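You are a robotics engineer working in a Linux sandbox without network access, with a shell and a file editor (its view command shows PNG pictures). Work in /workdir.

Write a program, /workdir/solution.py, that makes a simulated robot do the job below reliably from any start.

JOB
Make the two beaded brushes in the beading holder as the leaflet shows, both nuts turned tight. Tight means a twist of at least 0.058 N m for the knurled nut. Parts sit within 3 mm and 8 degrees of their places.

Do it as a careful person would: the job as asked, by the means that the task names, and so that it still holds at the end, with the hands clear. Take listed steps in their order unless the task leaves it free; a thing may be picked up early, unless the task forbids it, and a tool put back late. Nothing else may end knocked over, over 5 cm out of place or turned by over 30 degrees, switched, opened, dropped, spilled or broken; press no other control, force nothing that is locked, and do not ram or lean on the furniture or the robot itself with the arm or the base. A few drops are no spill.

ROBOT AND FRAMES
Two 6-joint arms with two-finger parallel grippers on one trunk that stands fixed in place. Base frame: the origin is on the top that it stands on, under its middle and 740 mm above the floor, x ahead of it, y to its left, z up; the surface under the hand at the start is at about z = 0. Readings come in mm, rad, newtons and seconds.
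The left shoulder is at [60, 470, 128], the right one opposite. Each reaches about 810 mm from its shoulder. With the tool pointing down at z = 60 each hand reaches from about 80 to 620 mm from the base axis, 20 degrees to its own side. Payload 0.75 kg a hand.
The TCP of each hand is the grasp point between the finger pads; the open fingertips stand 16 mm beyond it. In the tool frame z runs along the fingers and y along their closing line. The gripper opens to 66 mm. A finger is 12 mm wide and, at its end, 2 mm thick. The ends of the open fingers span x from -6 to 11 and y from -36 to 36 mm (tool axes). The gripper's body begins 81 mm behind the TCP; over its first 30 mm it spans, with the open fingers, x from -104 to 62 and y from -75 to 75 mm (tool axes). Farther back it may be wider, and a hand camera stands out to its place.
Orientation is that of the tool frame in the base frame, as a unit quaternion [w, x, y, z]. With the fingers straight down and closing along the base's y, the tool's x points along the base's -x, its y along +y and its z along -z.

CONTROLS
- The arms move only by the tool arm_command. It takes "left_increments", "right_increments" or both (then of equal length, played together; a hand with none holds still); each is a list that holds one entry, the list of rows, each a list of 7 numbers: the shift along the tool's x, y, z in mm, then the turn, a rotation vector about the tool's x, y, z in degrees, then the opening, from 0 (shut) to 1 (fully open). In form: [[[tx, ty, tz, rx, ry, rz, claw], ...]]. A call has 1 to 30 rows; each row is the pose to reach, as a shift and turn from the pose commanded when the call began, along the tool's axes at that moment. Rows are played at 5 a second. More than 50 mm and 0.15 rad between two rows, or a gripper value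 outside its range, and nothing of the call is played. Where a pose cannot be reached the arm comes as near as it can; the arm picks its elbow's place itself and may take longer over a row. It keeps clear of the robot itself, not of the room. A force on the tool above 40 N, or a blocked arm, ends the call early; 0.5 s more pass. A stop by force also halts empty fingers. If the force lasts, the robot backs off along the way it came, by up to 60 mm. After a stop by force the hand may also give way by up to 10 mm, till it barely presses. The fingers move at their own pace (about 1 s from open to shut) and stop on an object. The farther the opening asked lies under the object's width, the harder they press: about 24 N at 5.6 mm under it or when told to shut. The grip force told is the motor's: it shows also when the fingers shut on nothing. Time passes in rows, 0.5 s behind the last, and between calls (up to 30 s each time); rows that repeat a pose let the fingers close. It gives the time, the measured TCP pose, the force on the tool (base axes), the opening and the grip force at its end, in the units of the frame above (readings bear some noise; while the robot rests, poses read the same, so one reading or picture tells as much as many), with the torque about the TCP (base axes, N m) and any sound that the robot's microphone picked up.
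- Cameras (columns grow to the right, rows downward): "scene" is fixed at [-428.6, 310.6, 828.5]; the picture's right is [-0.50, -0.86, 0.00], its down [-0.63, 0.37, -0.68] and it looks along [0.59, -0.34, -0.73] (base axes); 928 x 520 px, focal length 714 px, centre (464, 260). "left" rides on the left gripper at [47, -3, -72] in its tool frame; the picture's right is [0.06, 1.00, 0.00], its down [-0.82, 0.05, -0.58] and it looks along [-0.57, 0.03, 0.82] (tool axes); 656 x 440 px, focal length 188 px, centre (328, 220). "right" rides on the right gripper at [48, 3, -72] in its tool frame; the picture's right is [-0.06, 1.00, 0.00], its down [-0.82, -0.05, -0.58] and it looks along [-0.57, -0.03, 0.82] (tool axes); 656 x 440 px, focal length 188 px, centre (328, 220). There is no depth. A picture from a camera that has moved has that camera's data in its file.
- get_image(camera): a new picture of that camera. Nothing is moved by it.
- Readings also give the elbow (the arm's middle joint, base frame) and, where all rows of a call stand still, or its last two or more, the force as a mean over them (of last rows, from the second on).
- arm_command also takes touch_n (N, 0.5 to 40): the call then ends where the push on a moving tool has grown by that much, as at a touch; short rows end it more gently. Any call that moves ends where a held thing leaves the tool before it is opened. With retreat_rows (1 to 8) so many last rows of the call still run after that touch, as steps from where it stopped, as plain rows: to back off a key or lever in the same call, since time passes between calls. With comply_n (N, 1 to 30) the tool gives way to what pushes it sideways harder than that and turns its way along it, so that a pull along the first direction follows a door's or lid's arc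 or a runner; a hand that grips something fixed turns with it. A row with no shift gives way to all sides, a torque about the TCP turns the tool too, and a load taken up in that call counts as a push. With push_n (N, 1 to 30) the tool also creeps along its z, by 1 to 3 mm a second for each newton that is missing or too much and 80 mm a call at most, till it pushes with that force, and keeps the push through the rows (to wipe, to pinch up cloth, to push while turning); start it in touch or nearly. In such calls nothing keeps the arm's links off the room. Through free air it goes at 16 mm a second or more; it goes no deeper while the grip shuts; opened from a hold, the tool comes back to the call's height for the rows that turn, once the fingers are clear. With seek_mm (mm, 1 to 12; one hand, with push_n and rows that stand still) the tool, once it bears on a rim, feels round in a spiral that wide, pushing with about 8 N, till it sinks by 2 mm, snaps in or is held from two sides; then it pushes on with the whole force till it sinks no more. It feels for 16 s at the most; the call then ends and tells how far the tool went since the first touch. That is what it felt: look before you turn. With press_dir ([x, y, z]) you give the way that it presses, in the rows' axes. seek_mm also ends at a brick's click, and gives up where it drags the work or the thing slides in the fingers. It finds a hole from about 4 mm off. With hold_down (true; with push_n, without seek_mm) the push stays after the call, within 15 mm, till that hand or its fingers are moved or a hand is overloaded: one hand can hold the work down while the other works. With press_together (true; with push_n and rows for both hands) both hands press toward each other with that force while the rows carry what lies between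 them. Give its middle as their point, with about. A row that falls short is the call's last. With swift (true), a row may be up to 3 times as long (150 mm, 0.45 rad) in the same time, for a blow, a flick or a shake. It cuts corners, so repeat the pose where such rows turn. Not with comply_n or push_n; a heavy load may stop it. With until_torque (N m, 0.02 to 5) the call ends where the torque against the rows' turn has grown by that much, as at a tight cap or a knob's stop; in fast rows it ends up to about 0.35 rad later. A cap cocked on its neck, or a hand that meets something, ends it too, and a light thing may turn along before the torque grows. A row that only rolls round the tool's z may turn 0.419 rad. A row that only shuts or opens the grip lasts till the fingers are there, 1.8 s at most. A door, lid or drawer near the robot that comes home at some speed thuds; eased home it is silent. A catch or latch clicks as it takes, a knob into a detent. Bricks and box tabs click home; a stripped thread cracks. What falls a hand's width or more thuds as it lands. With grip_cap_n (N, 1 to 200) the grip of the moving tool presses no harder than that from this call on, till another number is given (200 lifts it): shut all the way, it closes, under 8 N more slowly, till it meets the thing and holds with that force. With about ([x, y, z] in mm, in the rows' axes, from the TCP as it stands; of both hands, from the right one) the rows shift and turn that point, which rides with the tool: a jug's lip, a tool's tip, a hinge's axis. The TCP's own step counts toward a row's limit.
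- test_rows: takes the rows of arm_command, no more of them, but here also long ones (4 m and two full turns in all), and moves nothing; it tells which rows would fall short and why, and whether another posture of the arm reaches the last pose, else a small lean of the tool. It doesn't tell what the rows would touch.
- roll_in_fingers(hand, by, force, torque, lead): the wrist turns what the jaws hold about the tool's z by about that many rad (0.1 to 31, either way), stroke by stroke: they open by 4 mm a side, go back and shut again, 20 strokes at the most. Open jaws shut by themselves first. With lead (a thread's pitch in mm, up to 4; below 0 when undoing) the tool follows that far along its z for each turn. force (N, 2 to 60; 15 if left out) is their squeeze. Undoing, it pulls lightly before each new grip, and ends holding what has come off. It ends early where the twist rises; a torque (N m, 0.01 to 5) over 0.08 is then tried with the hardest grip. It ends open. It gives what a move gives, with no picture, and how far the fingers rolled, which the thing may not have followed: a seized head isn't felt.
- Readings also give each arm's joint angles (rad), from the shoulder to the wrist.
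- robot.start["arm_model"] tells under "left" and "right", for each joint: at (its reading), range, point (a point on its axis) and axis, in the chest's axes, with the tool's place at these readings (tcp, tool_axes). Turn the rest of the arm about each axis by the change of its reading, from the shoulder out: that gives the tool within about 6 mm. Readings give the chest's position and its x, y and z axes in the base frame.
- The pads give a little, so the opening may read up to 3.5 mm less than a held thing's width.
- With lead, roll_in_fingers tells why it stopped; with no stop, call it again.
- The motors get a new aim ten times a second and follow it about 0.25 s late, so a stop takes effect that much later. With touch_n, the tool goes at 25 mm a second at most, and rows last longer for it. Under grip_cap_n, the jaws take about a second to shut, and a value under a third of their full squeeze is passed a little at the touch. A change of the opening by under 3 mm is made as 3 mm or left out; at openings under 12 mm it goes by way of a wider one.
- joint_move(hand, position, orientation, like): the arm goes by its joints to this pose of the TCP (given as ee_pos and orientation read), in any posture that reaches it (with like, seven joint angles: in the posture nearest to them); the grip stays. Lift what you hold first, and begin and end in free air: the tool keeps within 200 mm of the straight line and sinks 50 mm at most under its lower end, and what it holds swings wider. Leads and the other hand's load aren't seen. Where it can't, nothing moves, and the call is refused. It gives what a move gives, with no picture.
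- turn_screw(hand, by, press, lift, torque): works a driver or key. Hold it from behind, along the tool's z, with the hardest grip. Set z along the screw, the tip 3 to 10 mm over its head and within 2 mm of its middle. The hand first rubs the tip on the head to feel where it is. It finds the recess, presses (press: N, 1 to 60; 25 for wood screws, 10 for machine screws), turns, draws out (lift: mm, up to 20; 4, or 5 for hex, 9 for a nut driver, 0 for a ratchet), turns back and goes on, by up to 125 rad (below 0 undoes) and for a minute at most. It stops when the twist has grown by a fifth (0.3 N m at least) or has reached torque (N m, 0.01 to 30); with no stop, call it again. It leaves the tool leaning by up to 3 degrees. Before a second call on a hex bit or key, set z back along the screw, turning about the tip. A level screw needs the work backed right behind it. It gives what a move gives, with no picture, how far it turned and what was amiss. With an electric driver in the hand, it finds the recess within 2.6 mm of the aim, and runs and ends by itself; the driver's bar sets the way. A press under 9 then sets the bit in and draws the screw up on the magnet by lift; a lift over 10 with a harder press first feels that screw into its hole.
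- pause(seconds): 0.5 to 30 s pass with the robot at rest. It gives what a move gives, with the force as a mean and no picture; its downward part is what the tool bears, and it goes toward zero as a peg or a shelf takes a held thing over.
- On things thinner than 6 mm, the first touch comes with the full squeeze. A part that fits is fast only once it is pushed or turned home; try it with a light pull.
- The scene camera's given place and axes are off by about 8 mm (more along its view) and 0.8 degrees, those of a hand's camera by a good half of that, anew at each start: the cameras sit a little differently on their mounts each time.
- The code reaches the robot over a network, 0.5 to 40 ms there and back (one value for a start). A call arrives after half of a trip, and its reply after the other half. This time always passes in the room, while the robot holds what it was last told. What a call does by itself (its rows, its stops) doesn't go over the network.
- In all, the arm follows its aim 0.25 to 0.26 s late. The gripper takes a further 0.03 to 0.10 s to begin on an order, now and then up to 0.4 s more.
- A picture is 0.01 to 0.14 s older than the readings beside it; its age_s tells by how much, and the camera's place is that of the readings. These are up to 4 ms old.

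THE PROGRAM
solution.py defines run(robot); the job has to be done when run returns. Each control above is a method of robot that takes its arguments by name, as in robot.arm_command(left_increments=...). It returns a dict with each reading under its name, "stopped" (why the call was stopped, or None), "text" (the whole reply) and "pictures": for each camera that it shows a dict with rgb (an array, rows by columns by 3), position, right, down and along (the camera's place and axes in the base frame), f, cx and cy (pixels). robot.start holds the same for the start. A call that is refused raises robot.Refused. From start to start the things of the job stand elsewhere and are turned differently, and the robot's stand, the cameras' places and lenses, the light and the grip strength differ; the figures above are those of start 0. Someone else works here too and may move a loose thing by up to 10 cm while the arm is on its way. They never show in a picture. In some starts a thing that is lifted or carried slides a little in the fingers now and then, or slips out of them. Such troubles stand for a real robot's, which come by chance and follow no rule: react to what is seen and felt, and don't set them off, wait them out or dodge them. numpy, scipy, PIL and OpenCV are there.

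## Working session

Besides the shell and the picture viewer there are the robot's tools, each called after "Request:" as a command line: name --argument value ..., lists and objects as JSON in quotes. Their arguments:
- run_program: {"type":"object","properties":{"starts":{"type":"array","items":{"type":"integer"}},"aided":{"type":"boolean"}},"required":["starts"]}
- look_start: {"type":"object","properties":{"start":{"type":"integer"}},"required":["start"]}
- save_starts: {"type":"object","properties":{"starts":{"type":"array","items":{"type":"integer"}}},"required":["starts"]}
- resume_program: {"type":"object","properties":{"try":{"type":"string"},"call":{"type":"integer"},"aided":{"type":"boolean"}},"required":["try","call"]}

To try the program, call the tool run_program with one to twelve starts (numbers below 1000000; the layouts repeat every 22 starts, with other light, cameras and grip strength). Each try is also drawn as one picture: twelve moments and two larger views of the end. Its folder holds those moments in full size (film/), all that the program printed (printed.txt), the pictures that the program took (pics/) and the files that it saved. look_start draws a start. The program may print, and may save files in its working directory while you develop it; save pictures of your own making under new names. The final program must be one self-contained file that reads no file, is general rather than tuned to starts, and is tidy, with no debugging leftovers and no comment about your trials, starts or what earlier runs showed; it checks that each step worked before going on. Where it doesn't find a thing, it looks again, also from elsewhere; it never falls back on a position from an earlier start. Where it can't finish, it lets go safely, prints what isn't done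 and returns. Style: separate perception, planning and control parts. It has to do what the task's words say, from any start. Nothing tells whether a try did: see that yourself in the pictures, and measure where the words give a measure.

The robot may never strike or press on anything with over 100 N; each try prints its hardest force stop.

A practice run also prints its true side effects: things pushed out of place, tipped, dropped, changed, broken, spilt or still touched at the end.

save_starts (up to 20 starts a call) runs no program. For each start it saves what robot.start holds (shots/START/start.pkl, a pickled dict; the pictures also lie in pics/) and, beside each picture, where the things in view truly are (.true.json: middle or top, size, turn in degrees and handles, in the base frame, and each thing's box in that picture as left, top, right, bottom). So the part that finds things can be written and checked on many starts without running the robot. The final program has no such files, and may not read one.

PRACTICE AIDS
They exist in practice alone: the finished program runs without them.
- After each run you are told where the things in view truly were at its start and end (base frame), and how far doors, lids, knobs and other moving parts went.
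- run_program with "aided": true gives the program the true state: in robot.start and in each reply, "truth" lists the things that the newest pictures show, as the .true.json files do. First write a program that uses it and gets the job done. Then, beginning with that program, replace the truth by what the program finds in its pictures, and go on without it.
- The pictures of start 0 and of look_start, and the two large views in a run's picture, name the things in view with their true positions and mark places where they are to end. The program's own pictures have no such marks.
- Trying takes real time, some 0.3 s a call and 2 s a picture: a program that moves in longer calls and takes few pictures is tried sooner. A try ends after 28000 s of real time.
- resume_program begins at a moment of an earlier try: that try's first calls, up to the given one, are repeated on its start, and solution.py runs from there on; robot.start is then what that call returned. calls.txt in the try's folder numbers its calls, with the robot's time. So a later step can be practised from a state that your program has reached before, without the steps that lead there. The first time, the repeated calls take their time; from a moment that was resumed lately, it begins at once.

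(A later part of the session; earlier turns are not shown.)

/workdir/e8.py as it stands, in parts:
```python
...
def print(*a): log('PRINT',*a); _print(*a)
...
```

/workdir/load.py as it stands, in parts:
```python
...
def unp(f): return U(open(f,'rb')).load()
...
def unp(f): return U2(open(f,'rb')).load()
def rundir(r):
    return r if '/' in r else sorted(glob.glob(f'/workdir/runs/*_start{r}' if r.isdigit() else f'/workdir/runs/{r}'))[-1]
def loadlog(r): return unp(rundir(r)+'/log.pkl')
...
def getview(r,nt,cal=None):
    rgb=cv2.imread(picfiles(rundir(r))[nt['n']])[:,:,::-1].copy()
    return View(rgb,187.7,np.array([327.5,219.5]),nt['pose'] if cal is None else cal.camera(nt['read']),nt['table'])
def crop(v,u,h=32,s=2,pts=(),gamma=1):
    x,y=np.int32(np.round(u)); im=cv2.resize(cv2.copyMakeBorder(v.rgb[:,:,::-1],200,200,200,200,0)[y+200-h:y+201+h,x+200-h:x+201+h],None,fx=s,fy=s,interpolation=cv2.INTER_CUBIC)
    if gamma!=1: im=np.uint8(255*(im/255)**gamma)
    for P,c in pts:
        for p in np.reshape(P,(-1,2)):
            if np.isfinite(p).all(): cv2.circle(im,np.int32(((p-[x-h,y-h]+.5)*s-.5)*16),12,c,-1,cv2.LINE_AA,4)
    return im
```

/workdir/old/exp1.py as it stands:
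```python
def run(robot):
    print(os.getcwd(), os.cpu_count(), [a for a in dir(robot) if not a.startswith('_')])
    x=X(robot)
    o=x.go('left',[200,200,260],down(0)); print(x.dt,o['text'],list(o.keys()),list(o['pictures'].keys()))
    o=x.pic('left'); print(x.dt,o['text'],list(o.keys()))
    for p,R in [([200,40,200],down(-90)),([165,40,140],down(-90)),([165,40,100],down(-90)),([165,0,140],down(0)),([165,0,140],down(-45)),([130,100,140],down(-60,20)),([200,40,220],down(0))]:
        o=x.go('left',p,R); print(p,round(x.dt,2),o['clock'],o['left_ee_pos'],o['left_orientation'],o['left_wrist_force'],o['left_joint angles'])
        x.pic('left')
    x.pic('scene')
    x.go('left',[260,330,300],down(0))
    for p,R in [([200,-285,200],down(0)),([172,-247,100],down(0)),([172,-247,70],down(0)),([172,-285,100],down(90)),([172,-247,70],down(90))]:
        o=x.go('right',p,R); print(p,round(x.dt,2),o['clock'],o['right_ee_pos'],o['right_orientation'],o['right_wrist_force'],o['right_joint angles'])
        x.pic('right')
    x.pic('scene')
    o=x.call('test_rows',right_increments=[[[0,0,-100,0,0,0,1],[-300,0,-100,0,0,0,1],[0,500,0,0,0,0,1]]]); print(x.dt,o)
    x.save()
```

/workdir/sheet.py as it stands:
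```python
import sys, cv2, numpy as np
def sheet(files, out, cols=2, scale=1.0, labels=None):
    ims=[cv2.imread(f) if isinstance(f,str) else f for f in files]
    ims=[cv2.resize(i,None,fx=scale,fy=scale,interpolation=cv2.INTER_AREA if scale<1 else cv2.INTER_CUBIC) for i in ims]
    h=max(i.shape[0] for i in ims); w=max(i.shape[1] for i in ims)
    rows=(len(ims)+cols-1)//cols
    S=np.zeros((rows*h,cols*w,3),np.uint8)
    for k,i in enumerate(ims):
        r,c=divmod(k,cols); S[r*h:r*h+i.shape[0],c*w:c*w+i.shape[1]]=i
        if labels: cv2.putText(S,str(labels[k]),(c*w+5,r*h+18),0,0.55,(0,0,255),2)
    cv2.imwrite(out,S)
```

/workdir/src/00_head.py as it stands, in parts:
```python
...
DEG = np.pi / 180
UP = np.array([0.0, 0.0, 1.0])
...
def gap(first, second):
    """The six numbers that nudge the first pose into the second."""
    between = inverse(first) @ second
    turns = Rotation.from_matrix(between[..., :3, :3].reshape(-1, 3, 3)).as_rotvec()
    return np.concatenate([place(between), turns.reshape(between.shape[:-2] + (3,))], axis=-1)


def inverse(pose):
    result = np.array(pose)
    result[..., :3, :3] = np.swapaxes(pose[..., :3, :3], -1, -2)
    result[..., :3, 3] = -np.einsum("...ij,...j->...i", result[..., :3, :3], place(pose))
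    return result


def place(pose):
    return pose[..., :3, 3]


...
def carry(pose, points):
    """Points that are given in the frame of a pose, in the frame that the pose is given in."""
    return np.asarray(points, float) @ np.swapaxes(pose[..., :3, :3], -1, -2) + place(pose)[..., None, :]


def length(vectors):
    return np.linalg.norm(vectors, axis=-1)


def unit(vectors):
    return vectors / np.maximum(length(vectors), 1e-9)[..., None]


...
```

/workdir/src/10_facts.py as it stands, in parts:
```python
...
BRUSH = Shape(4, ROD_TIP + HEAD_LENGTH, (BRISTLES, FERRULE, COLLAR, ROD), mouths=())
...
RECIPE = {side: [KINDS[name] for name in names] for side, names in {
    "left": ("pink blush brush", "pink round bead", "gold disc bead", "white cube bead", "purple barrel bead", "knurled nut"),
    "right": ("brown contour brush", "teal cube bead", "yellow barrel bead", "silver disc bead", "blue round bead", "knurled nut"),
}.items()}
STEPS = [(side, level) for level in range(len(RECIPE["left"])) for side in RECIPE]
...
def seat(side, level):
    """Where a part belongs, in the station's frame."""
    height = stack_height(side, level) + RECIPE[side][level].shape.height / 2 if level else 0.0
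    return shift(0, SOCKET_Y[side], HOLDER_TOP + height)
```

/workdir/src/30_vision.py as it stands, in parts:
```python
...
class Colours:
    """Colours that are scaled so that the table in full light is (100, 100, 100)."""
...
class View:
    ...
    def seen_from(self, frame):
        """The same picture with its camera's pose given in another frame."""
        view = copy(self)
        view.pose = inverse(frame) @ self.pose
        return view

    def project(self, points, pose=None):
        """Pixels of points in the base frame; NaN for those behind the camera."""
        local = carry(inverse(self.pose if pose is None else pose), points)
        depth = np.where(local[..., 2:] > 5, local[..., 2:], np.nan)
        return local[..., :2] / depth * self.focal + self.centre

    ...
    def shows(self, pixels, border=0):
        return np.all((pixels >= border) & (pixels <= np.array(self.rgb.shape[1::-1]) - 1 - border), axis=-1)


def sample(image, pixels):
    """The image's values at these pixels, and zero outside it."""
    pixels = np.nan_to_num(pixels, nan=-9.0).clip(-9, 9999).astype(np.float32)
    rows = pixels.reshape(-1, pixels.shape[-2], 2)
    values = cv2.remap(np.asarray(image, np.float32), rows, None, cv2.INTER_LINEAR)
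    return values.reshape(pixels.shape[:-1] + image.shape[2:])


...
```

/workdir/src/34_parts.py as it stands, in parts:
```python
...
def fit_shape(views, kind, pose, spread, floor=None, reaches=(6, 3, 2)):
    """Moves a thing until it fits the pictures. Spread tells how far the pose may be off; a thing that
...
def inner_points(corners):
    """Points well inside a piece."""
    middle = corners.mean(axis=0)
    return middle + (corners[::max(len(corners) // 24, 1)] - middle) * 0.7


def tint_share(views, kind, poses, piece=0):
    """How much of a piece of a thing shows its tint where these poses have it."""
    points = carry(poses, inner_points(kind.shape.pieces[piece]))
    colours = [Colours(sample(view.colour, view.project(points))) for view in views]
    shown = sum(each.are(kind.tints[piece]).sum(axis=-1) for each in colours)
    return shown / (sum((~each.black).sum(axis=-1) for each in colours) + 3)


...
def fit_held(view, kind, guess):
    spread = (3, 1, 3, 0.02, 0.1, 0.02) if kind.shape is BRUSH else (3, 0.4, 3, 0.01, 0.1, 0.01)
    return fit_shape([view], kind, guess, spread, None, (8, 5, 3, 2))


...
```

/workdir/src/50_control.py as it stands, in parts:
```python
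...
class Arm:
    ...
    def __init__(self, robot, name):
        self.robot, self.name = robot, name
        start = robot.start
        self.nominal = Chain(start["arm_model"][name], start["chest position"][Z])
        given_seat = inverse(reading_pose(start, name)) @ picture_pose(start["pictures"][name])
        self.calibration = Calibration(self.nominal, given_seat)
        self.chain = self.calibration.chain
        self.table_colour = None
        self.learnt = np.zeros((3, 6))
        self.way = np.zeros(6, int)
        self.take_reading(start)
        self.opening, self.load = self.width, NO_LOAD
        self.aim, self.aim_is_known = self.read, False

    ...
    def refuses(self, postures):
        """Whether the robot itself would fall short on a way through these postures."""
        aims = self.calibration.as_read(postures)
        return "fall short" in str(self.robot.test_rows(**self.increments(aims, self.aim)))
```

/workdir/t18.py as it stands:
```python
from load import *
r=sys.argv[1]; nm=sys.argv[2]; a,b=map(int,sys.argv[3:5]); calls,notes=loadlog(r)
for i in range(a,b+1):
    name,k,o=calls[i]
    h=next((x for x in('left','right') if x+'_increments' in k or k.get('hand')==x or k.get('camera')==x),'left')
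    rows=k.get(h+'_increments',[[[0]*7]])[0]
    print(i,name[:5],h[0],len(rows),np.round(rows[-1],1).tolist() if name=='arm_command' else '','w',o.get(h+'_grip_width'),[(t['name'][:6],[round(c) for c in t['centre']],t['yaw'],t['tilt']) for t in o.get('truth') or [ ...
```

View /workdir/v/a.png

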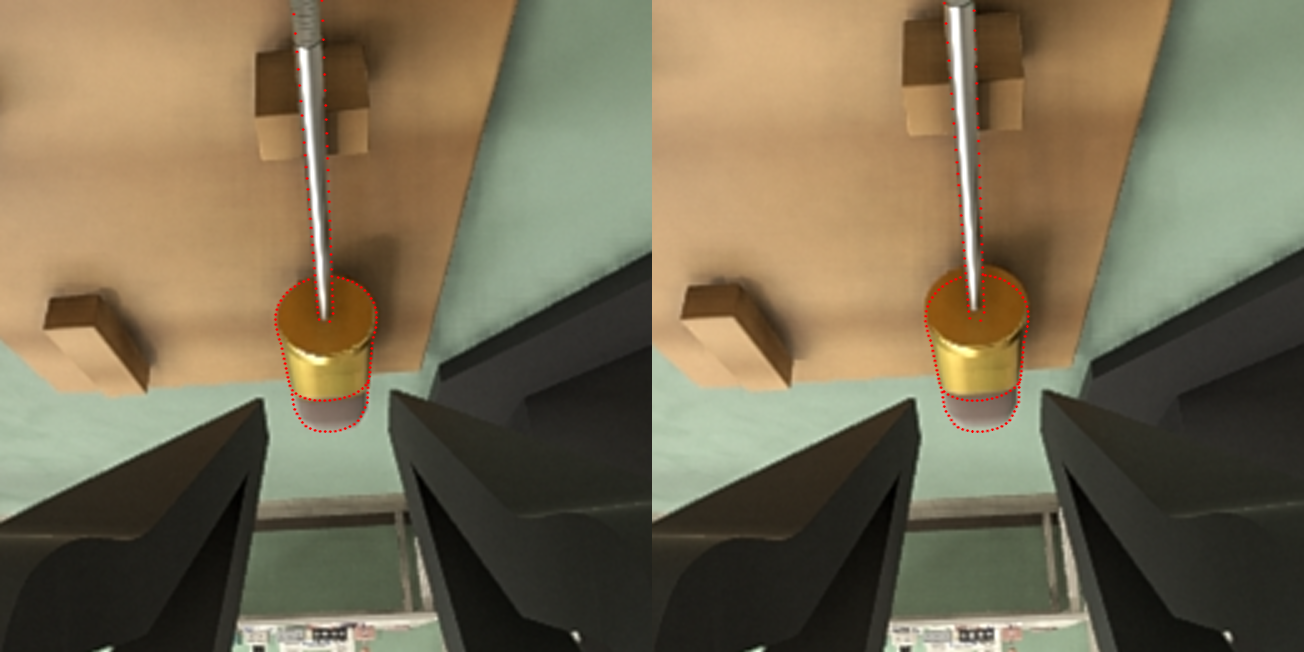

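```bash
cd /workdir && python - <<'E'
from load import *
calls,notes=loadlog('021_start11')
for i,(n,k,o) in enumerate(calls):
    if n=='test_rows' and i>410: print(i,o['text'][:330].replace('\n',' | '), calls[i-2][2]['right_joint angles'])
print(calls[0][2]['arm_model']['right']['range'])
E
sed -n 183,200p runs/021_start11/log.txt | cut -c1-170
```

```text
420 right hand would fall short: row 1 (row 1: the arm would meet the robot's body; short by 8.0 mm and 0.0 rad; no clear posture reaches the last pose from here; it does with the tool turned by [-0.227, -0.14, 0.0] rad about the base axes) [2.246, -0.511, 0.0, 2.642, 0.026, 1.005, -0.688]
430 right hand would fall short: row 1 (row 1: the arm would meet the robot's body; short by 28.0 mm and 0.017 rad; no clear posture reaches the last pose from here; it does with the tool turned by [-0.175, -0.192, 0.0] rad about the base axes) [2.251, -0.515, 0.0, 2.641, 0.023, 1.009, 0.641]
441 right hand would fall short: row 1 (row 1: the arm would meet the robot's body; short by 7.0 mm and 0.0 rad; no clear posture reaches the last pose from here; it does with the tool turned by [-0.262, 0.052, 0.0] rad about the base axes) [2.26, -0.518, 0.0, 2.646, 0.016, 0.995, 2.477]
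451 right hand would fall short: row 1 (row 1: the arm would meet the robot's body; short by 24.0 mm and 0.017 rad; no clear posture reaches the last pose from here; it does with the tool turned by [0.017, -0.262, 0.0] rad about the base axes) [2.25, -0.517, 0.0, 2.644, 0.021, 1.0, -2.512]
461 every row is in reach [2.258, -0.513, 0.0, 2.642, 0.019, 1.0, 0.117]
[[-3.05433, 3.05433], [-1.81514, 1.22173], [0.0, 0.0], [0.03491, 3.10669], [-3.05433, 3.05433], [-1.8326, 2.19911], [-3.05433, 3.05433]]
[453 678s]   glide 100.1 miss [ 0.6 -0.9 -1.3]
[458 690s] inspect knurled nut [ -40. -347.    9.] -> knurled nut [ -41.  -347.3    8. ] q 1.00  true-est [ 3.  -0.7  1. ] yaw 2/-0 tilt 0/0
[458 690s] == knurled nut right cost 45 right take [ -41.  -347.3   18. ] yaw 120 slant 0 put [163.1 -92.3 154.5] yaw 60 slant 0
[460 696s] again knurled nut [ -40.6 -347.8    8.5] o 0.77 b 0.98  true-est [ 2.6 -0.2  0.5] yaw 2/0 tilt 0/0 [ 0.4 -0.5  0.5 -0.  -0.   0. ]
[467 702s] grip 0.0 16.3
[470 703s] held [ 0.7  0.2 -0.4  0.1 -0.2  0. ] o 0.81 b 0.98 w 16.3 blind:  true-est [ 3.1  0.2 -0. ] yaw 2/0 tilt 0/0
[472 708s] held [0.3 0.1 0.9 0.  2.1 0. ] o 0.74 b -1.00 w 16.3 blind:  true-est [1.2 1.  0.9] yaw 107/105 tilt 1/1
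[479 715s]   glide 156.6 miss [-1.8 -0.6 -3.1]
[480 720s]   roll 5.42 wrist 2.74 twist 0.01
[483 723s] mounted knurled nut [164.  -92.4 145.9] o 0.73 b 0.70  true-est [2.  0.4 2.1] yaw 162/-2 tilt 0/0 share 0.84  true-est [2.9 0.3 3.5] yaw 162/-0 tilt 0/0
[493 735s] twists 0.007411129567115736 [-0.01, 0.0, 0.06, -0.02, 0.01, -0.03, 0.02, 0.01]
[496 740s]   roll -3.28 wrist -2.74 twist -0.01
[502 745s] grip 0.0 15.6
[503 754s]   roll 5.5 wrist 2.69 twist -0.01
[505 758s]   roll -5.45 wrist -2.74 twist -0.03
[509 761s] grip 0.0 15.6
[510 767s]   roll 5.5 wrist 2.69 twist 0.01
[512 771s]   roll -5.45 wrist -2.74 twist -0.04
```

```bash
cd /workdir && cat > t25.py <<'E'
from load import *
from collections import defaultdict
S=defaultdict(list); R=defaultdict(list)
def comp(v,k,g,p):
    z=UP*(-25 if k.shape is BRUSH else 0); c=carry(g,[z])[0]; d=carry(p,[z])[0]-c
    los=unit((c-v.eye)*(1,0,1)); return np.r_[d@np.cross((0,1,0),los),d[1],d@los,gap(inverse(g),inverse(p))[4]/DEG]
for r in sys.argv[1:]:
    calls,notes=loadlog(r); V={n['n']:n for n in notes if n['kind']=='view'}; ref=None
    for h in [n for n in notes if n['kind']=='held']:
        k,g=h['thing'],h['guess']
        if h['n']-2 in V and V[h['n']-2]['width']<25 and calls[h['n']-3][0]=='arm_command' and abs(V[h['n']-2]['width']-V[h['n']]['width'])<1 and V[h['n']-2]['tool'][2,3]<50:
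            nt=V[h['n']-2]; v=getview(r,nt).seen_from(nt['tool']); ref=fit_held(v,k,g); c0=comp(v,k,g,ref.pose); R[k.name].append(np.r_[c0,ref.outline])
        v=getview(r,V[h['n']]).seen_from(h['tool']); mt=fit_held(v,k,g); d=comp(v,k,g,mt.pose)-c0
        S[k.name].append(np.r_[d,mt.outline])
        if abs(d[0])>1 or abs(d[2])>3 or abs(d[3])>5: print(r,h['n'],k.name,c0.round(1),d.round(1),round(ref.outline,2),round(mt.outline,2))
for X_ in (R,S):
  for k,v in X_.items():
    v=np.array(v); print(f'{k[:14]:15}',len(v),'med',np.median(v,0).round(1),'mad',(1.48*np.median(abs(v-np.median(v,0)),0)).round(1)[:4],'min',v.min(0).round(1),'max',v.max(0)[:4].round(1))
E
python t25.py 020_start{3,4,6,8} 021_start{0,1,2,5,7,9,10,11}
```

```text
020_start3 65 pink blush brush [ 1.1  0.5 -0.  -1.9] [-0.8  0.2 -4.1  1.8] 0.53 0.32
020_start3 91 brown contour brush [-1.   0.4 -1.8 -0.1] [ 0.8  0.1  3.1 -0.9] 0.62 0.46
020_start3 152 teal cube bead [ 0.3  0.1  4.  -5.2] [ 0.3  0.1 -3.1 -1.4] 0.73 0.71
020_start3 177 gold disc bead [-0.7  0.2 -0.3  3.3] [-0.1 -0.1 -1.8 -5.7] 0.78 0.85
020_start3 179 gold disc bead [-0.7  0.2 -0.3  3.3] [ 0.1 -0.2 -1.9 -7.1] 0.78 0.88
020_start3 254 silver disc bead [-2.   0.3  3.3  5.2] [ 0.3 -0.1 -0.3 -8.3] 0.63 0.68
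020_start3 257 silver disc bead [-2.   0.3  3.3  5.2] [ 1.  -0.1 -6.  -4.2] 0.63 0.82
020_start4 89 brown contour brush [-0.4  0.  -0.7  0.4] [ 1.  -0.   2.5 -2.1] 0.59 0.46
020_start4 136 teal cube bead [-0.4 -0.3 -0.3  0.6] [-0.1  0.2  4.3 -4.5] 0.69 0.7
020_start4 139 teal cube bead [-0.4 -0.3 -0.3  0.6] [ 0.6  0.5  3.8 -1.1] 0.69 0.72
020_start4 190 yellow barrel bead [-0.   0.  -0.1  1. ] [ 0.2  0.2  1.4 -9.4] 0.7 0.6
020_start4 207 white cube bead [-1.5  0.5  3.  11.5] [  1.5  -0.1  -0.6 -13.2] 0.6 0.7
020_start4 209 white cube bead [-1.5  0.5  3.  11.5] [  1.6  -0.1  -0.8 -14. ] 0.6 0.66
020_start4 234 silver disc bead [-2.2 -0.2  4.1 -7.4] [ 1.6  0.4 -5.2 10.5] 0.72 0.71
020_start4 257 purple barrel bead [-0.3  0.3  0.7  0.5] [-0.3 -0.3 -3.4 -0.3] 0.72 0.82
020_start4 259 purple barrel bead [-0.3  0.3  0.7  0.5] [-0.2 -0.2 -3.9  0.6] 0.72 0.73
020_start6 91 brown contour brush [ 1.   0.2  0.4 -0.6] [ 1.  -0.1  2.5 -1.9] 0.54 0.48
020_start6 142 teal cube bead [-0.3 -0.1  0.7 -0.1] [-1.   0.1  1.8  7.8] 0.49 0.67
020_start6 232 silver disc bead [-0.2 -0.  -1.1 -0.7] [-1.9 -0.1 10.7 -8.3] 0.61 0.77
020_start6 263 purple barrel bead [-0.1  0.  -2.   0.6] [ 0.  -0.   3.3 -4.6] 0.8 0.74
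020_start8 58 teal cube bead [ -1.4   0.7   1.5 -11. ] [-0.1 -0.1 -3.1  3.3] 0.13 0.17
020_start8 60 teal cube bead [ -1.4   0.7   1.5 -11. ] [-0.  -0.5 -4.2  6.9] 0.13 0.1
020_start8 142 pink round bead [ 1.1  0.1 -1.5  1. ] [ 0.2  0.2  3.7 -7.2] 0.72 0.81
020_start8 230 white cube bead [ 0.3  0.6  1.8 -5.5] [ 1.  -0.4 -7.3 -4.2] 0.5 0.5
020_start8 248 silver disc bead [-1.5  0.1 -1.2  1.9] [ -1.6  -0.5   3.4 -15.9] 0.43 0.75
021_start0 63 pink round bead [0. 0. 0. 0.] [-0.   0.   0.5 -5.8] 0.0 0.87
021_start0 151 pink round bead [-2.   0.1  0.4  1.3] [-0.4 -0.1 -0.6 -9.4] 0.71 0.62
021_start0 160 pink round bead [-2.   0.1  0.4  1.3] [-0.4 -0.1 -0.7 -9.8] 0.71 0.61
021_start0 169 pink round bead [-2.   0.1  0.4  1.3] [-0.4 -0.1 -0.6 -9.6] 0.71 0.65
021_start0 196 teal cube bead [ 0.3  0.5  2.1 -2.9] [-1.2  0.   1.  12.5] 0.67 0.54
021_start0 249 yellow barrel bead [ 1.7  0.1 -1.8 -9.1] [-0.6 -0.1  3.5  4. ] 0.49 0.68
021_start0 251 yellow barrel bead [ 1.7  0.1 -1.8 -9.1] [-0.6 -0.1  4.3  3.6] 0.49 0.57
021_start0 275 white cube bead [ 0.1 -0.4  1.3 -2.6] [ 0.4  0.  -4.6 -2. ] 0.68 0.5
021_start0 299 silver disc bead [-0.2  0.3  1.  -1.8] [ 0.1 -0.2  0.2  5.8] 0.74 0.68
021_start0 347 blue round bead [-0.4  0.   1.2  2.1] [ 0.1  0.2 -1.3 -5.9] 0.78 0.76
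021_start0 395 knurled nut [ 0.1  0.1  0.6 -0.3] [-2.1  0.3 -4.7  3.1] 0.73 0.65
021_start1 163 gold disc bead [-0.7  0.  -0.3  2.9] [-0.1  0.1 -2.4 -6. ] 0.83 0.73
021_start1 241 silver disc bead [-1.4  0.   5.3 -3.4] [ -0.3  -0.1  -3.2 -10.6] 0.51 0.8
021_start1 243 silver disc bead [-1.4  0.   5.3 -3.4] [ 1.1  0.  -7.4  4.4] 0.51 0.81
021_start1 264 purple barrel bead [ 0.9  0.1 -3.3  0.3] [ 0.  -0.1  3.  -5.9] 0.85 0.79
021_start2 218 white cube bead [-2.3  0.2  1.3 10.3] [  1.3  -0.1  -1.2 -10.7] 0.53 0.62
021_start2 220 white cube bead [-2.3  0.2  1.3 10.3] [  1.3   0.2   0.7 -13.9] 0.53 0.56
021_start2 241 silver disc bead [-0.7  0.4  3.9  1.5] [-0.6  0.1  4.8 -0.2] 0.63 0.71
021_start2 243 silver disc bead [-0.7  0.4  3.9  1.5] [ 0.2 -0.3 -6.4 -3.5] 0.63 0.73
021_start5 63 pink blush brush [-1.5 -0.3 -0.3  0.7] [ 2.3  0.7  2.1 -0.6] 0.56 0.53
021_start5 66 pink blush brush [-1.5 -0.3 -0.3  0.7] [ 4.7 -0.9 -4.2  3.4] 0.56 0.17
021_start7 123 pink round bead [-0.1 -0.1 -1.6 -1.9] [-0.5  0.1 -0.6 16.5] 0.87 0.84
021_start7 128 pink round bead [-0.1 -0.1 -1.6 -1.9] [-1.7  0.1 -1.   8.4] 0.87 0.86
021_start7 263 silver disc bead [-1.9 -0.2  7.4 -1.6] [ 1.3  0.1 -8.9 -2.2] 0.75 0.7
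021_start9 179 yellow barrel bead [-0.4 -0.1  2.6 -2.4] [ 0.4  0.1 -3.2 -2.1] 0.5 0.49
021_start9 219 silver disc bead [-1.6 -0.7  4.8 10.3] [ -0.4   0.3  -2.1 -24.5] 0.65 0.76
021_start9 221 silver disc bead [-1.6 -0.7  4.8 10.3] [ -0.3   0.2  -1.7 -21.8] 0.65 0.69
021_start9 241 purple barrel bead [ 0.9  0.  -1.   0. ] [ 0.2  0.   2.7 -9. ] 0.77 0.8
021_start9 266 blue round bead [0.4 0.  1.1 1.8] [-0.   0.2 -0.2 -6. ] 0.74 0.81
021_start10 64 silver disc bead [ 2.6  0.4  3.1 11.7] [ -0.5  -0.5  -3.2 -26.5] 0.6 0.79
021_start10 66 silver disc bead [ 2.6  0.4  3.1 11.7] [ -0.2  -0.8  -1.2 -26.6] 0.6 0.69
021_start10 113 brown contour brush [-0.3 -0.3 -2.  -0.1] [ 0.8 -0.1  4.9 -2. ] 0.63 0.45
021_start10 160 teal cube bead [ 0.4  0.5  2.  -2.5] [-0.9 -0.3  1.5  9.5] 0.66 0.68
021_start10 168 teal cube bead [ 0.4  0.5  2.  -2.5] [-0.9 -0.4  1.6  9.5] 0.66 0.7
021_start10 173 teal cube bead [ 0.4  0.5  2.  -2.5] [-0.9 -0.3  1.7  9.5] 0.66 0.68
021_start10 182 teal cube bead [ 0.4  0.5  2.  -2.5] [-0.9 -0.3  1.5  9.5] 0.66 0.71
021_start10 191 teal cube bead [ 0.4  0.5  2.  -2.5] [-0.9 -0.4  1.2  9.9] 0.66 0.66
021_start10 317 silver disc bead [-1.6 -0.4  5.3 -9.4] [-0.   0.1 -2.2 -5.3] 0.69 0.8
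021_start10 319 silver disc bead [-1.6 -0.4  5.3 -9.4] [ 1.4  0.4 -6.1  9.1] 0.69 0.72
021_start10 341 purple barrel bead [-1.3  0.1 -1.  -6.6] [-0.   0.1 -2.5  7. ] 0.73 0.71
021_start11 77 pink blush brush [ 0.3  0.1  1.9 -2.9] [-0.8  0.3 -4.9  3.6] 0.57 0.36
021_start11 247 silver disc bead [-0.4  0.1  4.3  7.5] [ 0.3 -0.1 -3.1 -7. ] 0.79 0.74
021_start11 249 silver disc bead [-0.4  0.1  4.3  7.5] [ -0.6  -0.1  -2.1 -17.8] 0.79 0.64
021_start11 337 knurled nut [-2.3  0.6 -1.6 -2.4] [-0.3 -0.2  1.9  6.4] 0.8 0.76
021_start11 349 knurled nut [-2.3  0.6 -1.6 -2.4] [-0.6 -0.2  1.2  6.4] 0.8 0.73
pink blush bru  12 med [ 0.1 -0.2 -0.3 -0.7  0.6] mad [0.3 0.4 0.8 0.6] min [-1.5 -0.9 -2.3 -2.9  0.5] max [1.1 0.5 1.9 1. ]
brown contour   11 med [-0.1 -0.1 -0.7  0.   0.6] mad [0.3 0.3 1.5 0.5] min [-1.  -0.6 -2.1 -0.6  0.5] max [1.  0.4 1.2 0.9]
pink round bea  13 med [ 0.   0.1 -1.5  0.1  0.7] mad [1.  0.2 1.  2.6] min [-2.  -0.1 -2.2 -3.2  0. ] max [2.  0.5 1.3 2. ]
teal cube bead  12 med [-0.2  0.1  1.6 -2.1  0.7] mad [0.5 0.3 1.  2.5] min [ -1.4  -0.3  -0.3 -11.    0.1] max [0.4 0.7 5.3 0.6]
gold disc bead  11 med [-0.4  0.1 -0.4  2.4  0.8] mad [0.5 0.1 1.2 2.7] min [-1.  -0.1 -1.7 -1.5  0.7] max [0.7 0.2 1.6 5.5]
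yellow barrel   11 med [-0.   0.  -0.6  0.7  0.7] mad [0.6 0.1 1.5 2.6] min [-1.  -0.1 -3.3 -9.1  0.4] max [1.7 0.3 2.6 3.3]
white cube bea  11 med [-0.2  0.   1.3 -0.4  0.7] mad [0.5 0.2 0.5 2.6] min [-2.3 -0.4  0.3 -6.1  0.5] max [ 0.4  0.6  4.6 11.5]
silver disc be  13 med [-1.4  0.1  3.9 -0.7  0.6] mad [1.  0.4 2.1 5.7] min [-2.2 -0.7 -2.2 -9.4  0.4] max [ 2.6  0.7  7.4 11.7]
purple barrel   12 med [-0.   0.1 -0.5  0.   0.7] mad [1.1 0.1 1.9 1.2] min [-1.6  0.  -3.3 -6.6  0.7] max [0.9 0.4 2.3 1.3]
blue round bea  13 med [ 0.2  0.   1.  -0.2  0.7] mad [0.8 0.2 1.2 1.1] min [-1.  -0.1 -0.9 -9.3  0.7] max [1.2 0.4 2.3 2.1]
knurled nut     25 med [-0.1  0.1 -1.6 -0.2  0.7] mad [0.7 0.2 0.9 1.8] min [-2.3 -0.2 -3.8 -6.2  0.5] max [1.2 0.6 3.7 3.9]
pink blush bru  24 med [-0.   0.1 -0.3  0.4  0.5] mad [0.2 0.2 1.5 1.2] min [-0.8 -0.9 -4.9 -1.1  0.2] max [4.7 0.7 2.1 3.6]
brown contour   22 med [ 0.2  0.   0.8 -0.4  0.6] mad [0.5 0.1 2.  1.5] min [-0.8 -0.2 -1.1 -2.5  0.4] max [1.  0.9 4.9 1.3]
pink round bea  32 med [-0.   0.   0.  -0.6  0.8] mad [0.1 0.1 1.  2.3] min [-1.7 -0.3 -1.9 -9.8  0.5] max [ 0.2  0.2  3.7 16.5]
teal cube bead  28 med [-0.1 -0.1  0.6  0.5  0.7] mad [0.2 0.3 1.5 4.5] min [-1.2 -0.7 -4.2 -4.5  0.1] max [ 0.6  0.5  4.3 12.5]
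gold disc bead  22 med [-0.  -0.  -0.2 -1.5  0.9] mad [0.1 0.1 0.7 3.2] min [-0.2 -0.2 -2.4 -7.1  0.5] max [0.2 0.1 0.5 2.7]
yellow barrel   22 med [ 0.1  0.1  0.1 -1.   0.7] mad [0.1 0.1 1.4 1.9] min [-0.6 -0.3 -3.2 -9.4  0.4] max [0.4 0.2 4.3 4. ]
white cube bea  23 med [ 0.  -0.  -0.2 -0.8  0.7] mad [0.3 0.2 1.  1.8] min [ -0.2  -0.4  -7.3 -14.    0.5] max [1.6 0.2 2.9 1.8]
silver disc be  26 med [ 0.  -0.1 -1.9 -3.2  0.7] mad [0.6 0.2 2.6 7.5] min [ -1.9  -1.1  -8.9 -26.6   0.5] max [ 1.6  0.4 10.7 10.5]
purple barrel   24 med [ 0.  -0.  -0.1 -1.   0.8] mad [0.2 0.1 1.2 3.7] min [-0.3 -0.3 -3.9 -9.   0.6] max [0.3 0.1 3.3 7. ]
blue round bea  26 med [-0.   0.  -0.5 -0.5  0.8] mad [0.2 0.2 0.7 1.2] min [-0.2 -0.2 -2.8 -6.   0.6] max [0.2 0.3 0.7 1.6]
knurled nut     54 med [0.  0.  0.  1.2 0.8] mad [0.2 0.2 1.2 2.8] min [-2.1 -0.2 -4.7 -5.   0.5] max [0.5 0.4 2.4 6.4]
```

```bash
cd /workdir && python t18.py 021_start7 "pink r" 113 136 | cut -c1-150;  python t18.py 021_start7 "silver" 230 247 | cut -c1-150; python t18.py 021_start0 "pink r" 143 152 | cut -c1-150
```

```text
113 arm_c l 11 [-72.0, 54.4, -104.7, 1.5, -1.4, 14.1, 0.0] w 19.4 [('pink r', [163, -8, 173], -52.0, 0)]
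114 get_i l 1  w None [('pink r', [163, -8, 173], -52.0, 0)]
115 arm_c l 4 [2.8, -4.7, -2.3, -1.9, 1.0, -0.5, 0.0] w 19.4 [('pink r', [166, -9, 160], -52.0, 0)]
116 arm_c l 1 [-2.8, 0.7, 10.4, 1.5, -0.3, -0.0, 0.0] w 19.4 [('pink r', [165, -8, 157], -52.0, 0)]
117 arm_c l 1 [3.2, 0.8, -4.2, -0.7, -0.0, -0.0, 0.0] w 19.4 [('pink r', [166, -8, 161], -52.0, 0)]
118 arm_c l 1 [-1.8, 1.2, 12.9, 1.0, -0.7, 0.3, 0.0] w 19.4 [('pink r', [165, -9, 159], -52.0, 0)]
119 arm_c l 1 [-0.3, -1.9, -18.5, -1.8, 1.3, -0.2, 0.0] w 19.4 [('pink r', [165, -10, 158], -52.0, 0)]
120 arm_c l 1 [0.5, -2.8, -0.5, 0.6, -0.1, -0.2, 0.0] w 19.4 [('pink r', [165, -7, 159], -52.0, 0)]
121 arm_c l 6 [-0.7, 1.6, 33.9, 1.7, -0.8, 0.2, 0.0] w 19.4 [('pink r', [168, -9, 152], -49.0, 11)]
122 arm_c l 3 [0.5, 1.8, -19.1, -0.5, -0.1, -0.2, 0.0] w 19.2 [('pink r', [166, -7, 159], -49.0, 13)]
123 get_i l 1  w None [('pink r', [166, -7, 159], -49.0, 13)]
124 arm_c l 2 [-3.8, 0.1, -8.4, -1.0, 0.5, 0.2, 0.0] w 19.2 [('pink r', [164, -7, 159], -49.0, 13)]
125 arm_c l 1 [-0.0, 0.0, -1.0, 0.1, 0.1, -0.0, 0.0] w 19.2 [('pink r', [164, -7, 159], -49.0, 13)]
126 arm_c l 6 [-0.4, -1.8, 28.3, 1.3, -0.6, -0.1, 0.0] w 18.6 [('pink r', [163, -8, 152], -42.0, 8)]
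127 arm_c l 3 [-0.8, 2.4, -20.9, -0.4, -0.0, 0.1, 0.0] w 18.4 [('pink r', [162, -7, 165], -41.0, 8)]
128 get_i l 1  w None [('pink r', [162, -7, 165], -41.0, 8)]
129 arm_c l 3 [9.6, -0.2, 1.3, -0.5, 0.3, -0.3, 0.0] w 18.4 [('pink r', [169, -9, 164], -41.0, 8)]
130 arm_c l 1 [-5.5, -0.9, 5.1, 0.8, -0.5, 0.5, 0.0] w 18.4 [('pink r', [166, -9, 161], -41.0, 8)]
131 arm_c l 1 [4.5, -1.4, -3.1, 0.1, 0.2, -0.4, 0.0] w 18.4 [('pink r', [169, -8, 161], -41.0, 8)]
132 arm_c l 1 [-3.6, 2.0, 1.7, -0.1, -0.2, 0.1, 0.0] w 18.4 [('pink r', [167, -8, 160], -41.0, 8)]
133 arm_c l 6 [-0.1, -2.0, -4.1, -2.1, 0.9, 0.1, 0.0] w 18.4 [('pink r', [167, -9, 149], -41.0, 8)]
134 arm_c l 9 [-2.1, -3.7, 81.6, 2.2, -0.6, 0.5, 0.0] w 18.4 [('pink r', [167, -9, 87], -40.0, 5)]
135 arm_c l 1 [0.0, 0.0, 0.0, 0.0, 0.0, 0.0, 0.4] w 29.4 [('pink r', [165, -9, 81], -38.0, 0)]
136 arm_c l 7 [2.2, 2.6, -99.7, -0.4, -0.4, -0.6, 0.4] w 29.4 [('pink r', [165, -9, 81], -38.0, 0)]
230 get_i l 1  w None [('silver', [103, 94, 10], 73.0, 33)]
231 test_ l 1  w None [('silver', [103, 94, 10], 73.0, 33)]
232 arm_c l 6 [7.5, 5.4, 32.0, -8.5, 0.8, -2.6, 0.6] w 38.0 [('silver', [103, 94, 10], 73.0, 33)]
233 arm_c l 1 [-1.8, -1.8, -0.0, 0.4, -0.5, -0.0, 0.6] w 38.0 [('silver', [103, 94, 10], 73.0, 33)]
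234 arm_c l 1 [0.4, 2.1, -10.7, 1.1, 1.4, -0.3, 0.6] w 38.0 [('silver', [103, 94, 10], 73.0, 33)]
235 arm_c l 4 [5.9, 4.3, 23.3, -1.3, -1.3, 0.8, 0.6] w 38.0 [('silver', [103, 94, 10], 73.0, 33)]
236 arm_c l 1 [0.0, 0.0, 0.0, 0.0, 0.0, 0.0, 0.0] w 23.5 [('silver', [103, 94, 10], 73.0, 33)]
237 get_i l 1  w None [('silver', [103, 94, 10], 73.0, 33)]
238 arm_c l 5 [-20.4, -11.0, -53.8, 1.7, 1.0, -1.1, 0.0] w 23.5 [('silver', [104, 93, 50], 72.0, 33)]
239 get_i l 1  w None [('silver', [104, 93, 50], 72.0, 33)]
240 arm_c l 20 [197.9, -176.7, -31.7, -3.1, 39.7, -19.2, 0.0] w 23.5 [('silver', [-3, -161, 54], 89.0, 16)]
241 get_i l 1  w None [('silver', [-3, -161, 54], 89.0, 16)]
242 arm_c l 5 [-18.8, 1.8, 34.6, -0.5, -0.5, 0.1, 0.0] w 23.5 [('silver', [-1, -161, 19], 90.0, 16)]
243 arm_c l 4 [0.0, 2.4, 7.5, -0.1, 0.1, 0.4, 0.0] w 23.5 [('silver', [-1, -160, 10], 89.0, 16)]
244 arm_c l 1 [0.0, -0.0, 0.0, 0.0, 0.0, 0.0, 0.5] w 33.5 [('silver', [-4, -163, 5], 85.0, 0)]
245 arm_c l 5 [27.7, -7.9, -71.4, 2.1, 1.5, 0.1, 0.5] w 33.5 [('silver', [-4, -163, 5], 85.0, 0)]
246 arm_c l 13 [-226.8, -41.8, -266.0, 6.3, -13.1, -1.3, 0.5] w 33.5 [('silver', [-4, -163, 5], 85.0, 0)]
247 arm_c l 13 [-319.3, 262.4, -91.7, -16.0, -9.0, 47.6, 0.5] w 33.5 [('silver', [-4, -163, 5], 85.0, 0)]
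143 arm_c l 5 [3.7, 2.2, 1.3, 0.3, -1.3, -0.1, 0.0] w 18.4 [('pink r', [165, -10, 160], -78.0, 0)]
144 arm_c l 1 [-0.0, 0.2, 0.4, 0.1, -0.0, 0.0, 0.0] w 18.4 [('pink r', [165, -10, 160], -78.0, 0)]
145 arm_c l 1 [-0.2, 1.1, 1.0, 0.1, -0.1, 0.1, 0.0] w 18.4 [('pink r', [165, -10, 157], -78.0, 0)]
146 arm_c l 1 [-3.0, -0.2, 2.5, -0.0, 0.4, 0.1, 0.0] w 18.4 [('pink r', [168, -9, 157], -78.0, 0)]
147 arm_c l 1 [1.3, -4.4, -1.3, -0.1, 0.0, -0.3, 0.0] w 18.4 [('pink r', [168, -10, 158], -78.0, 1)]
148 arm_c l 1 [1.0, -0.7, -0.4, -0.1, 0.2, 0.5, 0.0] w 18.4 [('pink r', [164, -10, 159], -78.0, 0)]
149 arm_c l 7 [0.2, 4.2, 32.1, -0.4, 1.5, -0.1, 0.0] w 18.4 [('pink r', [164, -12, 152], -82.0, 7)]
150 arm_c l 3 [-1.2, 0.3, -23.1, -0.1, -0.4, -0.8, 0.0] w 18.4 [('pink r', [166, -9, 163], -81.0, 8)]
151 get_i l 1  w None [('pink r', [166, -9, 163], -81.0, 8)]
152 arm_c l 2 [-2.2, -1.0, 0.9, 0.3, 0.1, 0.8, 0.0] w 18.4 [('pink r', [168, -10, 163], -82.0, 8)]
```

```bash
cd /workdir && cat > t26.py <<'E'
from load import *
r=sys.argv[1]; a,b=map(int,sys.argv[2:4]); calls,notes=loadlog(r); p=None
np.set_printoptions(formatter={'float':lambda x:f'{x:6.1f}'})
for n in notes:
    if n['kind']=='follow' and a<=n['n']<=b:
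        d=(n['read']-p['read'])*1e3 if p else np.zeros(6)
        print(n['n'],f"{n['rows']:2}",''.join('-0+'[w+1] for w in n['way']),'moved',d[:5],'aim-read',((n['aim']-n['read'])*1e3)[:5],'err',n['err'][:5]*1e3,'miss',n['miss']); p=n
print(p['read'].round(2).tolist(),p['weight'])
E
python t26.py 021_start7 113 134; python t26.py 021_start0 141 158
```

```text
113 11 ++-++- moved [   0.0    0.0    0.0    0.0    0.0] aim-read [  -2.1   -9.1   -6.0    5.7   -2.6] err [  -5.6   -4.4    6.5    2.0   -7.4] miss [   2.3    0.4    0.2]
115  4 --++-- moved [  -7.7   -5.4   50.9    3.7  -54.4] aim-read [  -4.0  -47.4    7.0    2.5   -6.3] err [   2.0   -0.1    4.1   -1.7   -0.3] miss [  -0.7    0.7   -1.2]
116  1 +0+-0+ moved [   4.2   -1.0   11.3   -3.9   -5.1] aim-read [  -0.4  -25.8   -3.1   -0.4    3.1] err [  -2.2    0.9   -7.2    2.2    4.8] miss [   0.7   -0.4    1.7]
117  1 -0-++- moved [  -2.1   -0.1  -12.5   -0.0    8.0] aim-read [  -5.5  -25.7   -5.2    6.0   -0.7] err [  -0.1    0.9    5.3    2.3   -3.2] miss [  -0.5    0.3   -2.1]
118  1 0+++-- moved [  -1.4    5.6   -2.7    7.3    1.9] aim-read [  -1.5  -10.6    6.4    0.6  -11.2] err [   1.2   -4.6    8.0   -5.0   -5.1] miss [   0.3    0.8   -0.1]
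119  1 +-+--+ moved [   0.4   -2.4    6.8   -1.6  -12.0] aim-read [   0.9  -49.5    6.0   -4.2   -3.3] err [   0.8   -2.2    1.2   -3.4    6.9] miss [  -0.1    1.8    0.7]
120  1 0-+-++ moved [  -0.1   -4.6    3.5   -2.0    7.4] aim-read [  -1.5  -46.7    3.5   -4.8   -0.5] err [   0.9    2.4   -2.3   -1.3   -0.5] miss [  -0.0   -0.7   -0.5]
121  6 0++--0 moved [   1.1   -8.5   43.2  -11.5  -55.1] aim-read [  -2.7    3.0    5.6    5.6    1.0] err [  -0.3   12.7    1.6   10.2    5.7] miss [  -2.3    1.0   -6.8]
122  3 0+-++0 moved [  -0.3    6.0  -32.8    7.9   44.7] aim-read [  -2.3   -4.9  -22.3    3.9   12.8] err [   0.1    4.8  -16.0    2.4   13.2] miss [  -0.4   -0.9    2.4]
124  2 +0-+++ moved [   3.0   -0.2   -1.3    2.0    2.7] aim-read [   2.4  -27.8  -10.2    1.9    3.9] err [   1.7    0.6   -4.0    0.3    4.3] miss [  -0.9   -0.1    0.9]
125  1 +0-0++ moved [   0.7   -0.0   -0.6    0.3    0.5] aim-read [   3.0  -27.8  -12.8   -1.3    6.8] err [   1.0    0.6   -3.4    0.0    3.8] miss [  -0.5   -0.0    0.7]
126  6 0++0-+ moved [  -0.2   -7.0   37.7   -2.1  -46.1] aim-read [  -0.2   -0.1    9.8    0.8   -3.5] err [   1.1    9.5    5.8    2.2    1.2] miss [  -1.3    1.2   -6.4]
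127  3 ++-+++ moved [   3.0    4.8  -47.7   -1.4   56.7] aim-read [   1.0   -6.9   -8.8    5.3    2.7] err [  -1.8    2.7    3.4    3.5   -3.4] miss [   0.1   -0.0   -2.4]
129  3 -+-+-- moved [ -13.5    8.5  -12.8    0.2    0.1] aim-read [  -3.0   -6.4   -7.7    5.2   -5.7] err [   2.4    3.4    4.5    3.3   -1.0] miss [  -2.0    0.2   -3.0]
130  1 ++++-- moved [   3.7    0.3   10.6    3.3   -8.6] aim-read [   1.6   -5.7   -2.2    2.9    2.6] err [  -1.3    3.1   -6.1    0.1    7.6] miss [   0.5    0.4    0.3]
131  1 -+-0+- moved [  -4.3    1.9   -5.5   -1.7    8.5] aim-read [  -1.7   -5.2  -11.4    0.9    5.1] err [   3.0    1.1   -0.6    1.8   -1.0] miss [  -1.7   -0.8   -0.4]
132  1 ++0+-+ moved [   3.8    3.9   -2.7   -1.5    2.6] aim-read [   1.1   -8.2   -4.0    6.1   -2.5] err [  -0.8   -2.8    2.1    3.2   -3.6] miss [  -0.3   -0.3    0.7]
133  6 0-++-- moved [   0.2   -1.6   39.6    5.1  -44.0] aim-read [  -1.6  -46.8    8.9    3.6  -10.4] err [  -1.0    0.5    9.8   -1.8   -8.6] miss [   0.8    0.6   -3.2]
134  9 -++--- moved [  -0.9   28.9  161.8   -2.0 -195.0] aim-read [  -2.9   -2.0    0.3   -4.5   -2.6] err [  -0.6    5.8    1.1    0.1   -0.8] miss [   0.2    0.5   -3.2]
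[1.38, 0.5, 1.3, -0.04, 1.31, -2.05] [  -0.0    7.4    3.6    0.0    0.0    0.0]
141 14 -+-++- moved [   0.0    0.0    0.0    0.0    0.0] aim-read [  -4.1   -8.1   -6.2    0.4   -3.7] err [  -5.2   -0.2    8.8    0.4   -3.1] miss [   2.1    1.6   -2.6]
143  5 --+0-- moved [  -1.8    0.2   50.4   -1.1  -42.8] aim-read [  -4.0  -46.3   10.1    0.2  -12.2] err [  -3.5   -2.6    8.8    1.5   -8.5] miss [   1.3    0.4   -1.4]
144  1 --++-- moved [  -0.0    0.0    0.3   -0.0    0.2] aim-read [  -5.0  -47.1   12.4    1.6  -15.0] err [  -3.5   -2.6    8.5    1.5   -8.7] miss [   1.3    0.3   -1.3]
145  1 --++-- moved [  -1.0   -2.0   13.6   -0.4  -14.6] aim-read [  -6.8  -47.2    5.6    3.3   -7.4] err [  -2.4   -0.6   -5.1    1.9    5.9] miss [   0.7    0.4    1.8]
146  1 -0-++- moved [  -7.4   -0.4    0.3    1.8   -0.5] aim-read [  -1.3  -27.7  -17.8    3.0    4.7] err [   5.0   -0.2   -5.4    0.1    6.3] miss [  -2.4   -0.3    1.8]
147  1 +0-0++ moved [   2.6   -0.0   -3.6    0.2   -0.5] aim-read [   6.4  -27.7  -18.5    0.0   10.3] err [   2.4   -0.2   -1.8   -0.1    6.8] miss [  -1.4    0.8    0.7]
148  1 +0-0+0 moved [   5.7   -0.5   -3.1   -0.5    6.1] aim-read [   2.6  -27.2  -16.8    0.5    9.7] err [  -3.4    0.3    1.4    0.4    0.8] miss [   1.4    0.8   -0.6]
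149  7 -++0-- moved [  -1.1  -10.3   44.9    4.4  -52.8] aim-read [  -4.8    3.5   11.7   -3.8   -4.5] err [  -2.4   11.4    5.1   -4.0    4.1] miss [   1.5    2.3   -7.1]
150  3 -+--++ moved [  -1.9    5.3  -45.8   -5.9   57.9] aim-read [  -2.7   -2.6  -18.3   -0.7    8.6] err [  -0.4    5.3   -1.2    2.0   -0.9] miss [  -0.1   -0.6   -2.2]
152  2 -+-++- moved [  -3.4    7.4  -13.9    3.8    7.9] aim-read [  -0.9    0.1  -17.9    1.1    4.0] err [   1.5    8.1   -0.9   -1.9   -5.5] miss [   0.0   -1.6   -3.8]
153  1 ++0--+ moved [  -0.2   16.4   -2.0   -0.1   -3.8] aim-read [   5.0   -9.8   -4.4   -4.5  -10.3] err [   1.7   -8.2    1.2   -1.8   -1.8] miss [  -0.4   -0.1    3.7]
154  1 +-+--+ moved [   4.1   -4.6   -0.7   -6.5   -2.9] aim-read [   2.2  -50.9    8.5    0.6   -8.9] err [  -2.4   -3.6    1.9    4.7    1.1] miss [   0.1    0.8    1.2]
155  1 --+++- moved [  -3.6   -6.8    4.3    4.8   13.0] aim-read [  -0.0  -47.0    5.7    1.4   -6.8] err [   1.1    3.1   -2.4   -0.0  -12.0] miss [   0.2   -3.2   -0.9]
156  1 ++-0-+ moved [  -0.2    7.6  -19.4   -0.1   -9.5] aim-read [   4.0  -12.6   -0.8    0.6  -11.5] err [   1.3   -4.4   16.9    0.0   -2.4] miss [  -1.4    2.9   -2.8]
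157  1 +-+0-+ moved [   2.7   -0.6   12.7    1.9   -9.0] aim-read [   2.4  -51.5   10.4   -1.3   -4.5] err [  -1.3   -3.8    4.3   -1.8    6.6] miss [   0.5    2.6    0.6]
158  6 --+--- moved [  -1.0  -24.9   64.0   -2.0  -51.6] aim-read [  -0.8  -29.3   -0.9   -0.2    2.6] err [  -0.5   21.4  -10.4    0.2    8.4] miss [   0.4   -0.7   -7.4]
[1.35, 0.48, 1.12, -0.01, 1.53, 0.27] [  -0.0    7.4    3.7   -0.0   -0.0   -0.0]
```

```bash
cd /workdir && cat > t27.py <<'E'
from load import *
from collections import defaultdict
S=defaultdict(list)
for r in sys.argv[1:]:
    calls,notes=loadlog(r); V={n['n']:n for n in notes if n['kind']=='view'}
    job,_=unp(rundir(r)+'/ck_prep.pkl'); L=job.layout
    for h in [n for n in notes if n['kind']=='mounted']:
        v=getview(r,V[h['n']]); side,lv=min(STEPS,key=lambda s:length(place(L.seat(*s))-place(h['pose'])))
        tests=[(side,lv,'pos')]+[(side,lv+1,'neg')]*(lv<5)+[('right',0,'neg')]*((side,lv)==('left',0))
        for s,l,tag in tests:
            k=RECIPE[s][l]; p=L.seat(s,l)
            if not v.shows(v.project([place(p)])[0],25): continue
            if tag=='pos' and not any(t['name']==k.name and length(t['centre']-place(p))<15 for t in calls[h['n']][2]['truth']): tag='neg'
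            mt=fit_shape([v],k,p,(1,1,1,.003,.003,.2)); 
            S[k.name,tag].append((tint_share([v],k,mt.pose,2*(l==0)),mt.outline,length(place(mt.pose)-place(p)),(~Colours(sample(v.colour,v.project(carry(p,inner_points(k.shape.pieces[2*(l==0)]))))).black).mean()))
for k,v in sorted(S.items()):
    v=np.array(v); print(f'{k[0][:14]:15}',k[1],len(v),'share',np.sort(v[:,0])[[0,1,len(v)//2,-2,-1]] if len(v)>2 else v[:,0],'outl',np.sort(v[:,1])[[0,len(v)//2,-1]],'moved',v[:,2].max().round(1),'open',v[:,3].min().round(2))
E
python t27.py 020_start{3,4,6,8} 021_start{0,1,2,5,7,9,10,11}; python - <<'E'
import sys; sys.path.insert(0,'/workdir')
from load import *
ims=[]
for r in ['020_start4','021_start1','021_start11']:
    calls,notes=loadlog(r); V={n['n']:n for n in notes if n['kind']=='view'}
    for h in [n for n in notes if n['kind']=='mounted' and n['match']]:
        v=getview(r,V[h['n']]); ims.append(crop(v,v.project([place(h['pose'])])[0],28,2))
sheet(ims,'/workdir/v/a.png',12)
E
```

```text
blue round bea  neg 11 share [0. 0. 0. 0. 0.] outl [0.17 0.42 0.47] moved 3.8 open 0.92
blue round bea  pos 11 share [0.72 0.72 0.79 0.9  0.9 ] outl [0.65 0.77 0.89] moved 1.3 open 1.0
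brown contour   neg 12 share [0.   0.   0.   0.08 0.09] outl [0.04 0.07 0.15] moved 2.5 open 0.0
brown contour   pos 11 share [0.45 0.52 0.71 0.9  0.9 ] outl [0.33 0.39 0.41] moved 2.1 open 1.0
gold disc bead  neg 11 share [0. 0. 0. 0. 0.] outl [0.12 0.29 0.64] moved 5.3 open 1.0
gold disc bead  pos 11 share [0.77 0.77 0.81 0.9  0.9 ] outl [0.49 0.62 0.68] moved 1.5 open 1.0
knurled nut     neg 23 share [0. 0. 0. 0. 0.] outl [0.   0.16 0.63] moved 3.3 open 1.0
knurled nut     pos 20 share [0.84 0.84 0.9  0.9  0.9 ] outl [0.46 0.68 0.76] moved 2.8 open 1.0
pink blush bru  pos 12 share [0.84 0.84 0.9  0.9  0.9 ] outl [0.44 0.49 0.61] moved 3.2 open 1.0
pink round bea  neg 12 share [0. 0. 0. 0. 0.] outl [0.17 0.2  0.37] moved 4.0 open 1.0
pink round bea  pos 11 share [0.76 0.79 0.83 0.9  0.9 ] outl [0.4  0.72 0.8 ] moved 1.8 open 1.0
purple barrel   neg 11 share [0. 0. 0. 0. 0.] outl [0.23 0.3  0.36] moved 3.1 open 1.0
purple barrel   pos 11 share [0.71 0.79 0.79 0.89 0.89] outl [0.55 0.78 0.83] moved 1.5 open 1.0
silver disc be  neg 11 share [0.   0.   0.   0.13 0.13] outl [0.06 0.13 0.5 ] moved 4.4 open 1.0
silver disc be  pos 11 share [0.03 0.39 0.9  0.9  0.9 ] outl [0.5  0.67 0.83] moved 2.0 open 0.93
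teal cube bead  neg 11 share [0. 0. 0. 0. 0.] outl [0.12 0.24 0.29] moved 3.6 open 1.0
teal cube bead  pos 11 share [0.67 0.7  0.89 0.89 0.89] outl [0.5  0.66 0.72] moved 1.4 open 1.0
white cube bea  neg 11 share [0.   0.   0.   0.11 0.22] outl [0.17 0.29 0.4 ] moved 2.0 open 1.0
white cube bea  pos 11 share [0.81 0.89 0.89 0.89 0.89] outl [0.52 0.72 0.81] moved 1.2 open 1.0
yellow barrel   neg 11 share [0. 0. 0. 0. 0.] outl [0.05 0.18 0.25] moved 3.5 open 0.96
yellow barrel   pos 11 share [0.79 0.89 0.89 0.89 0.89] outl [0.26 0.5  0.65] moved 2.0 open 1.0
```

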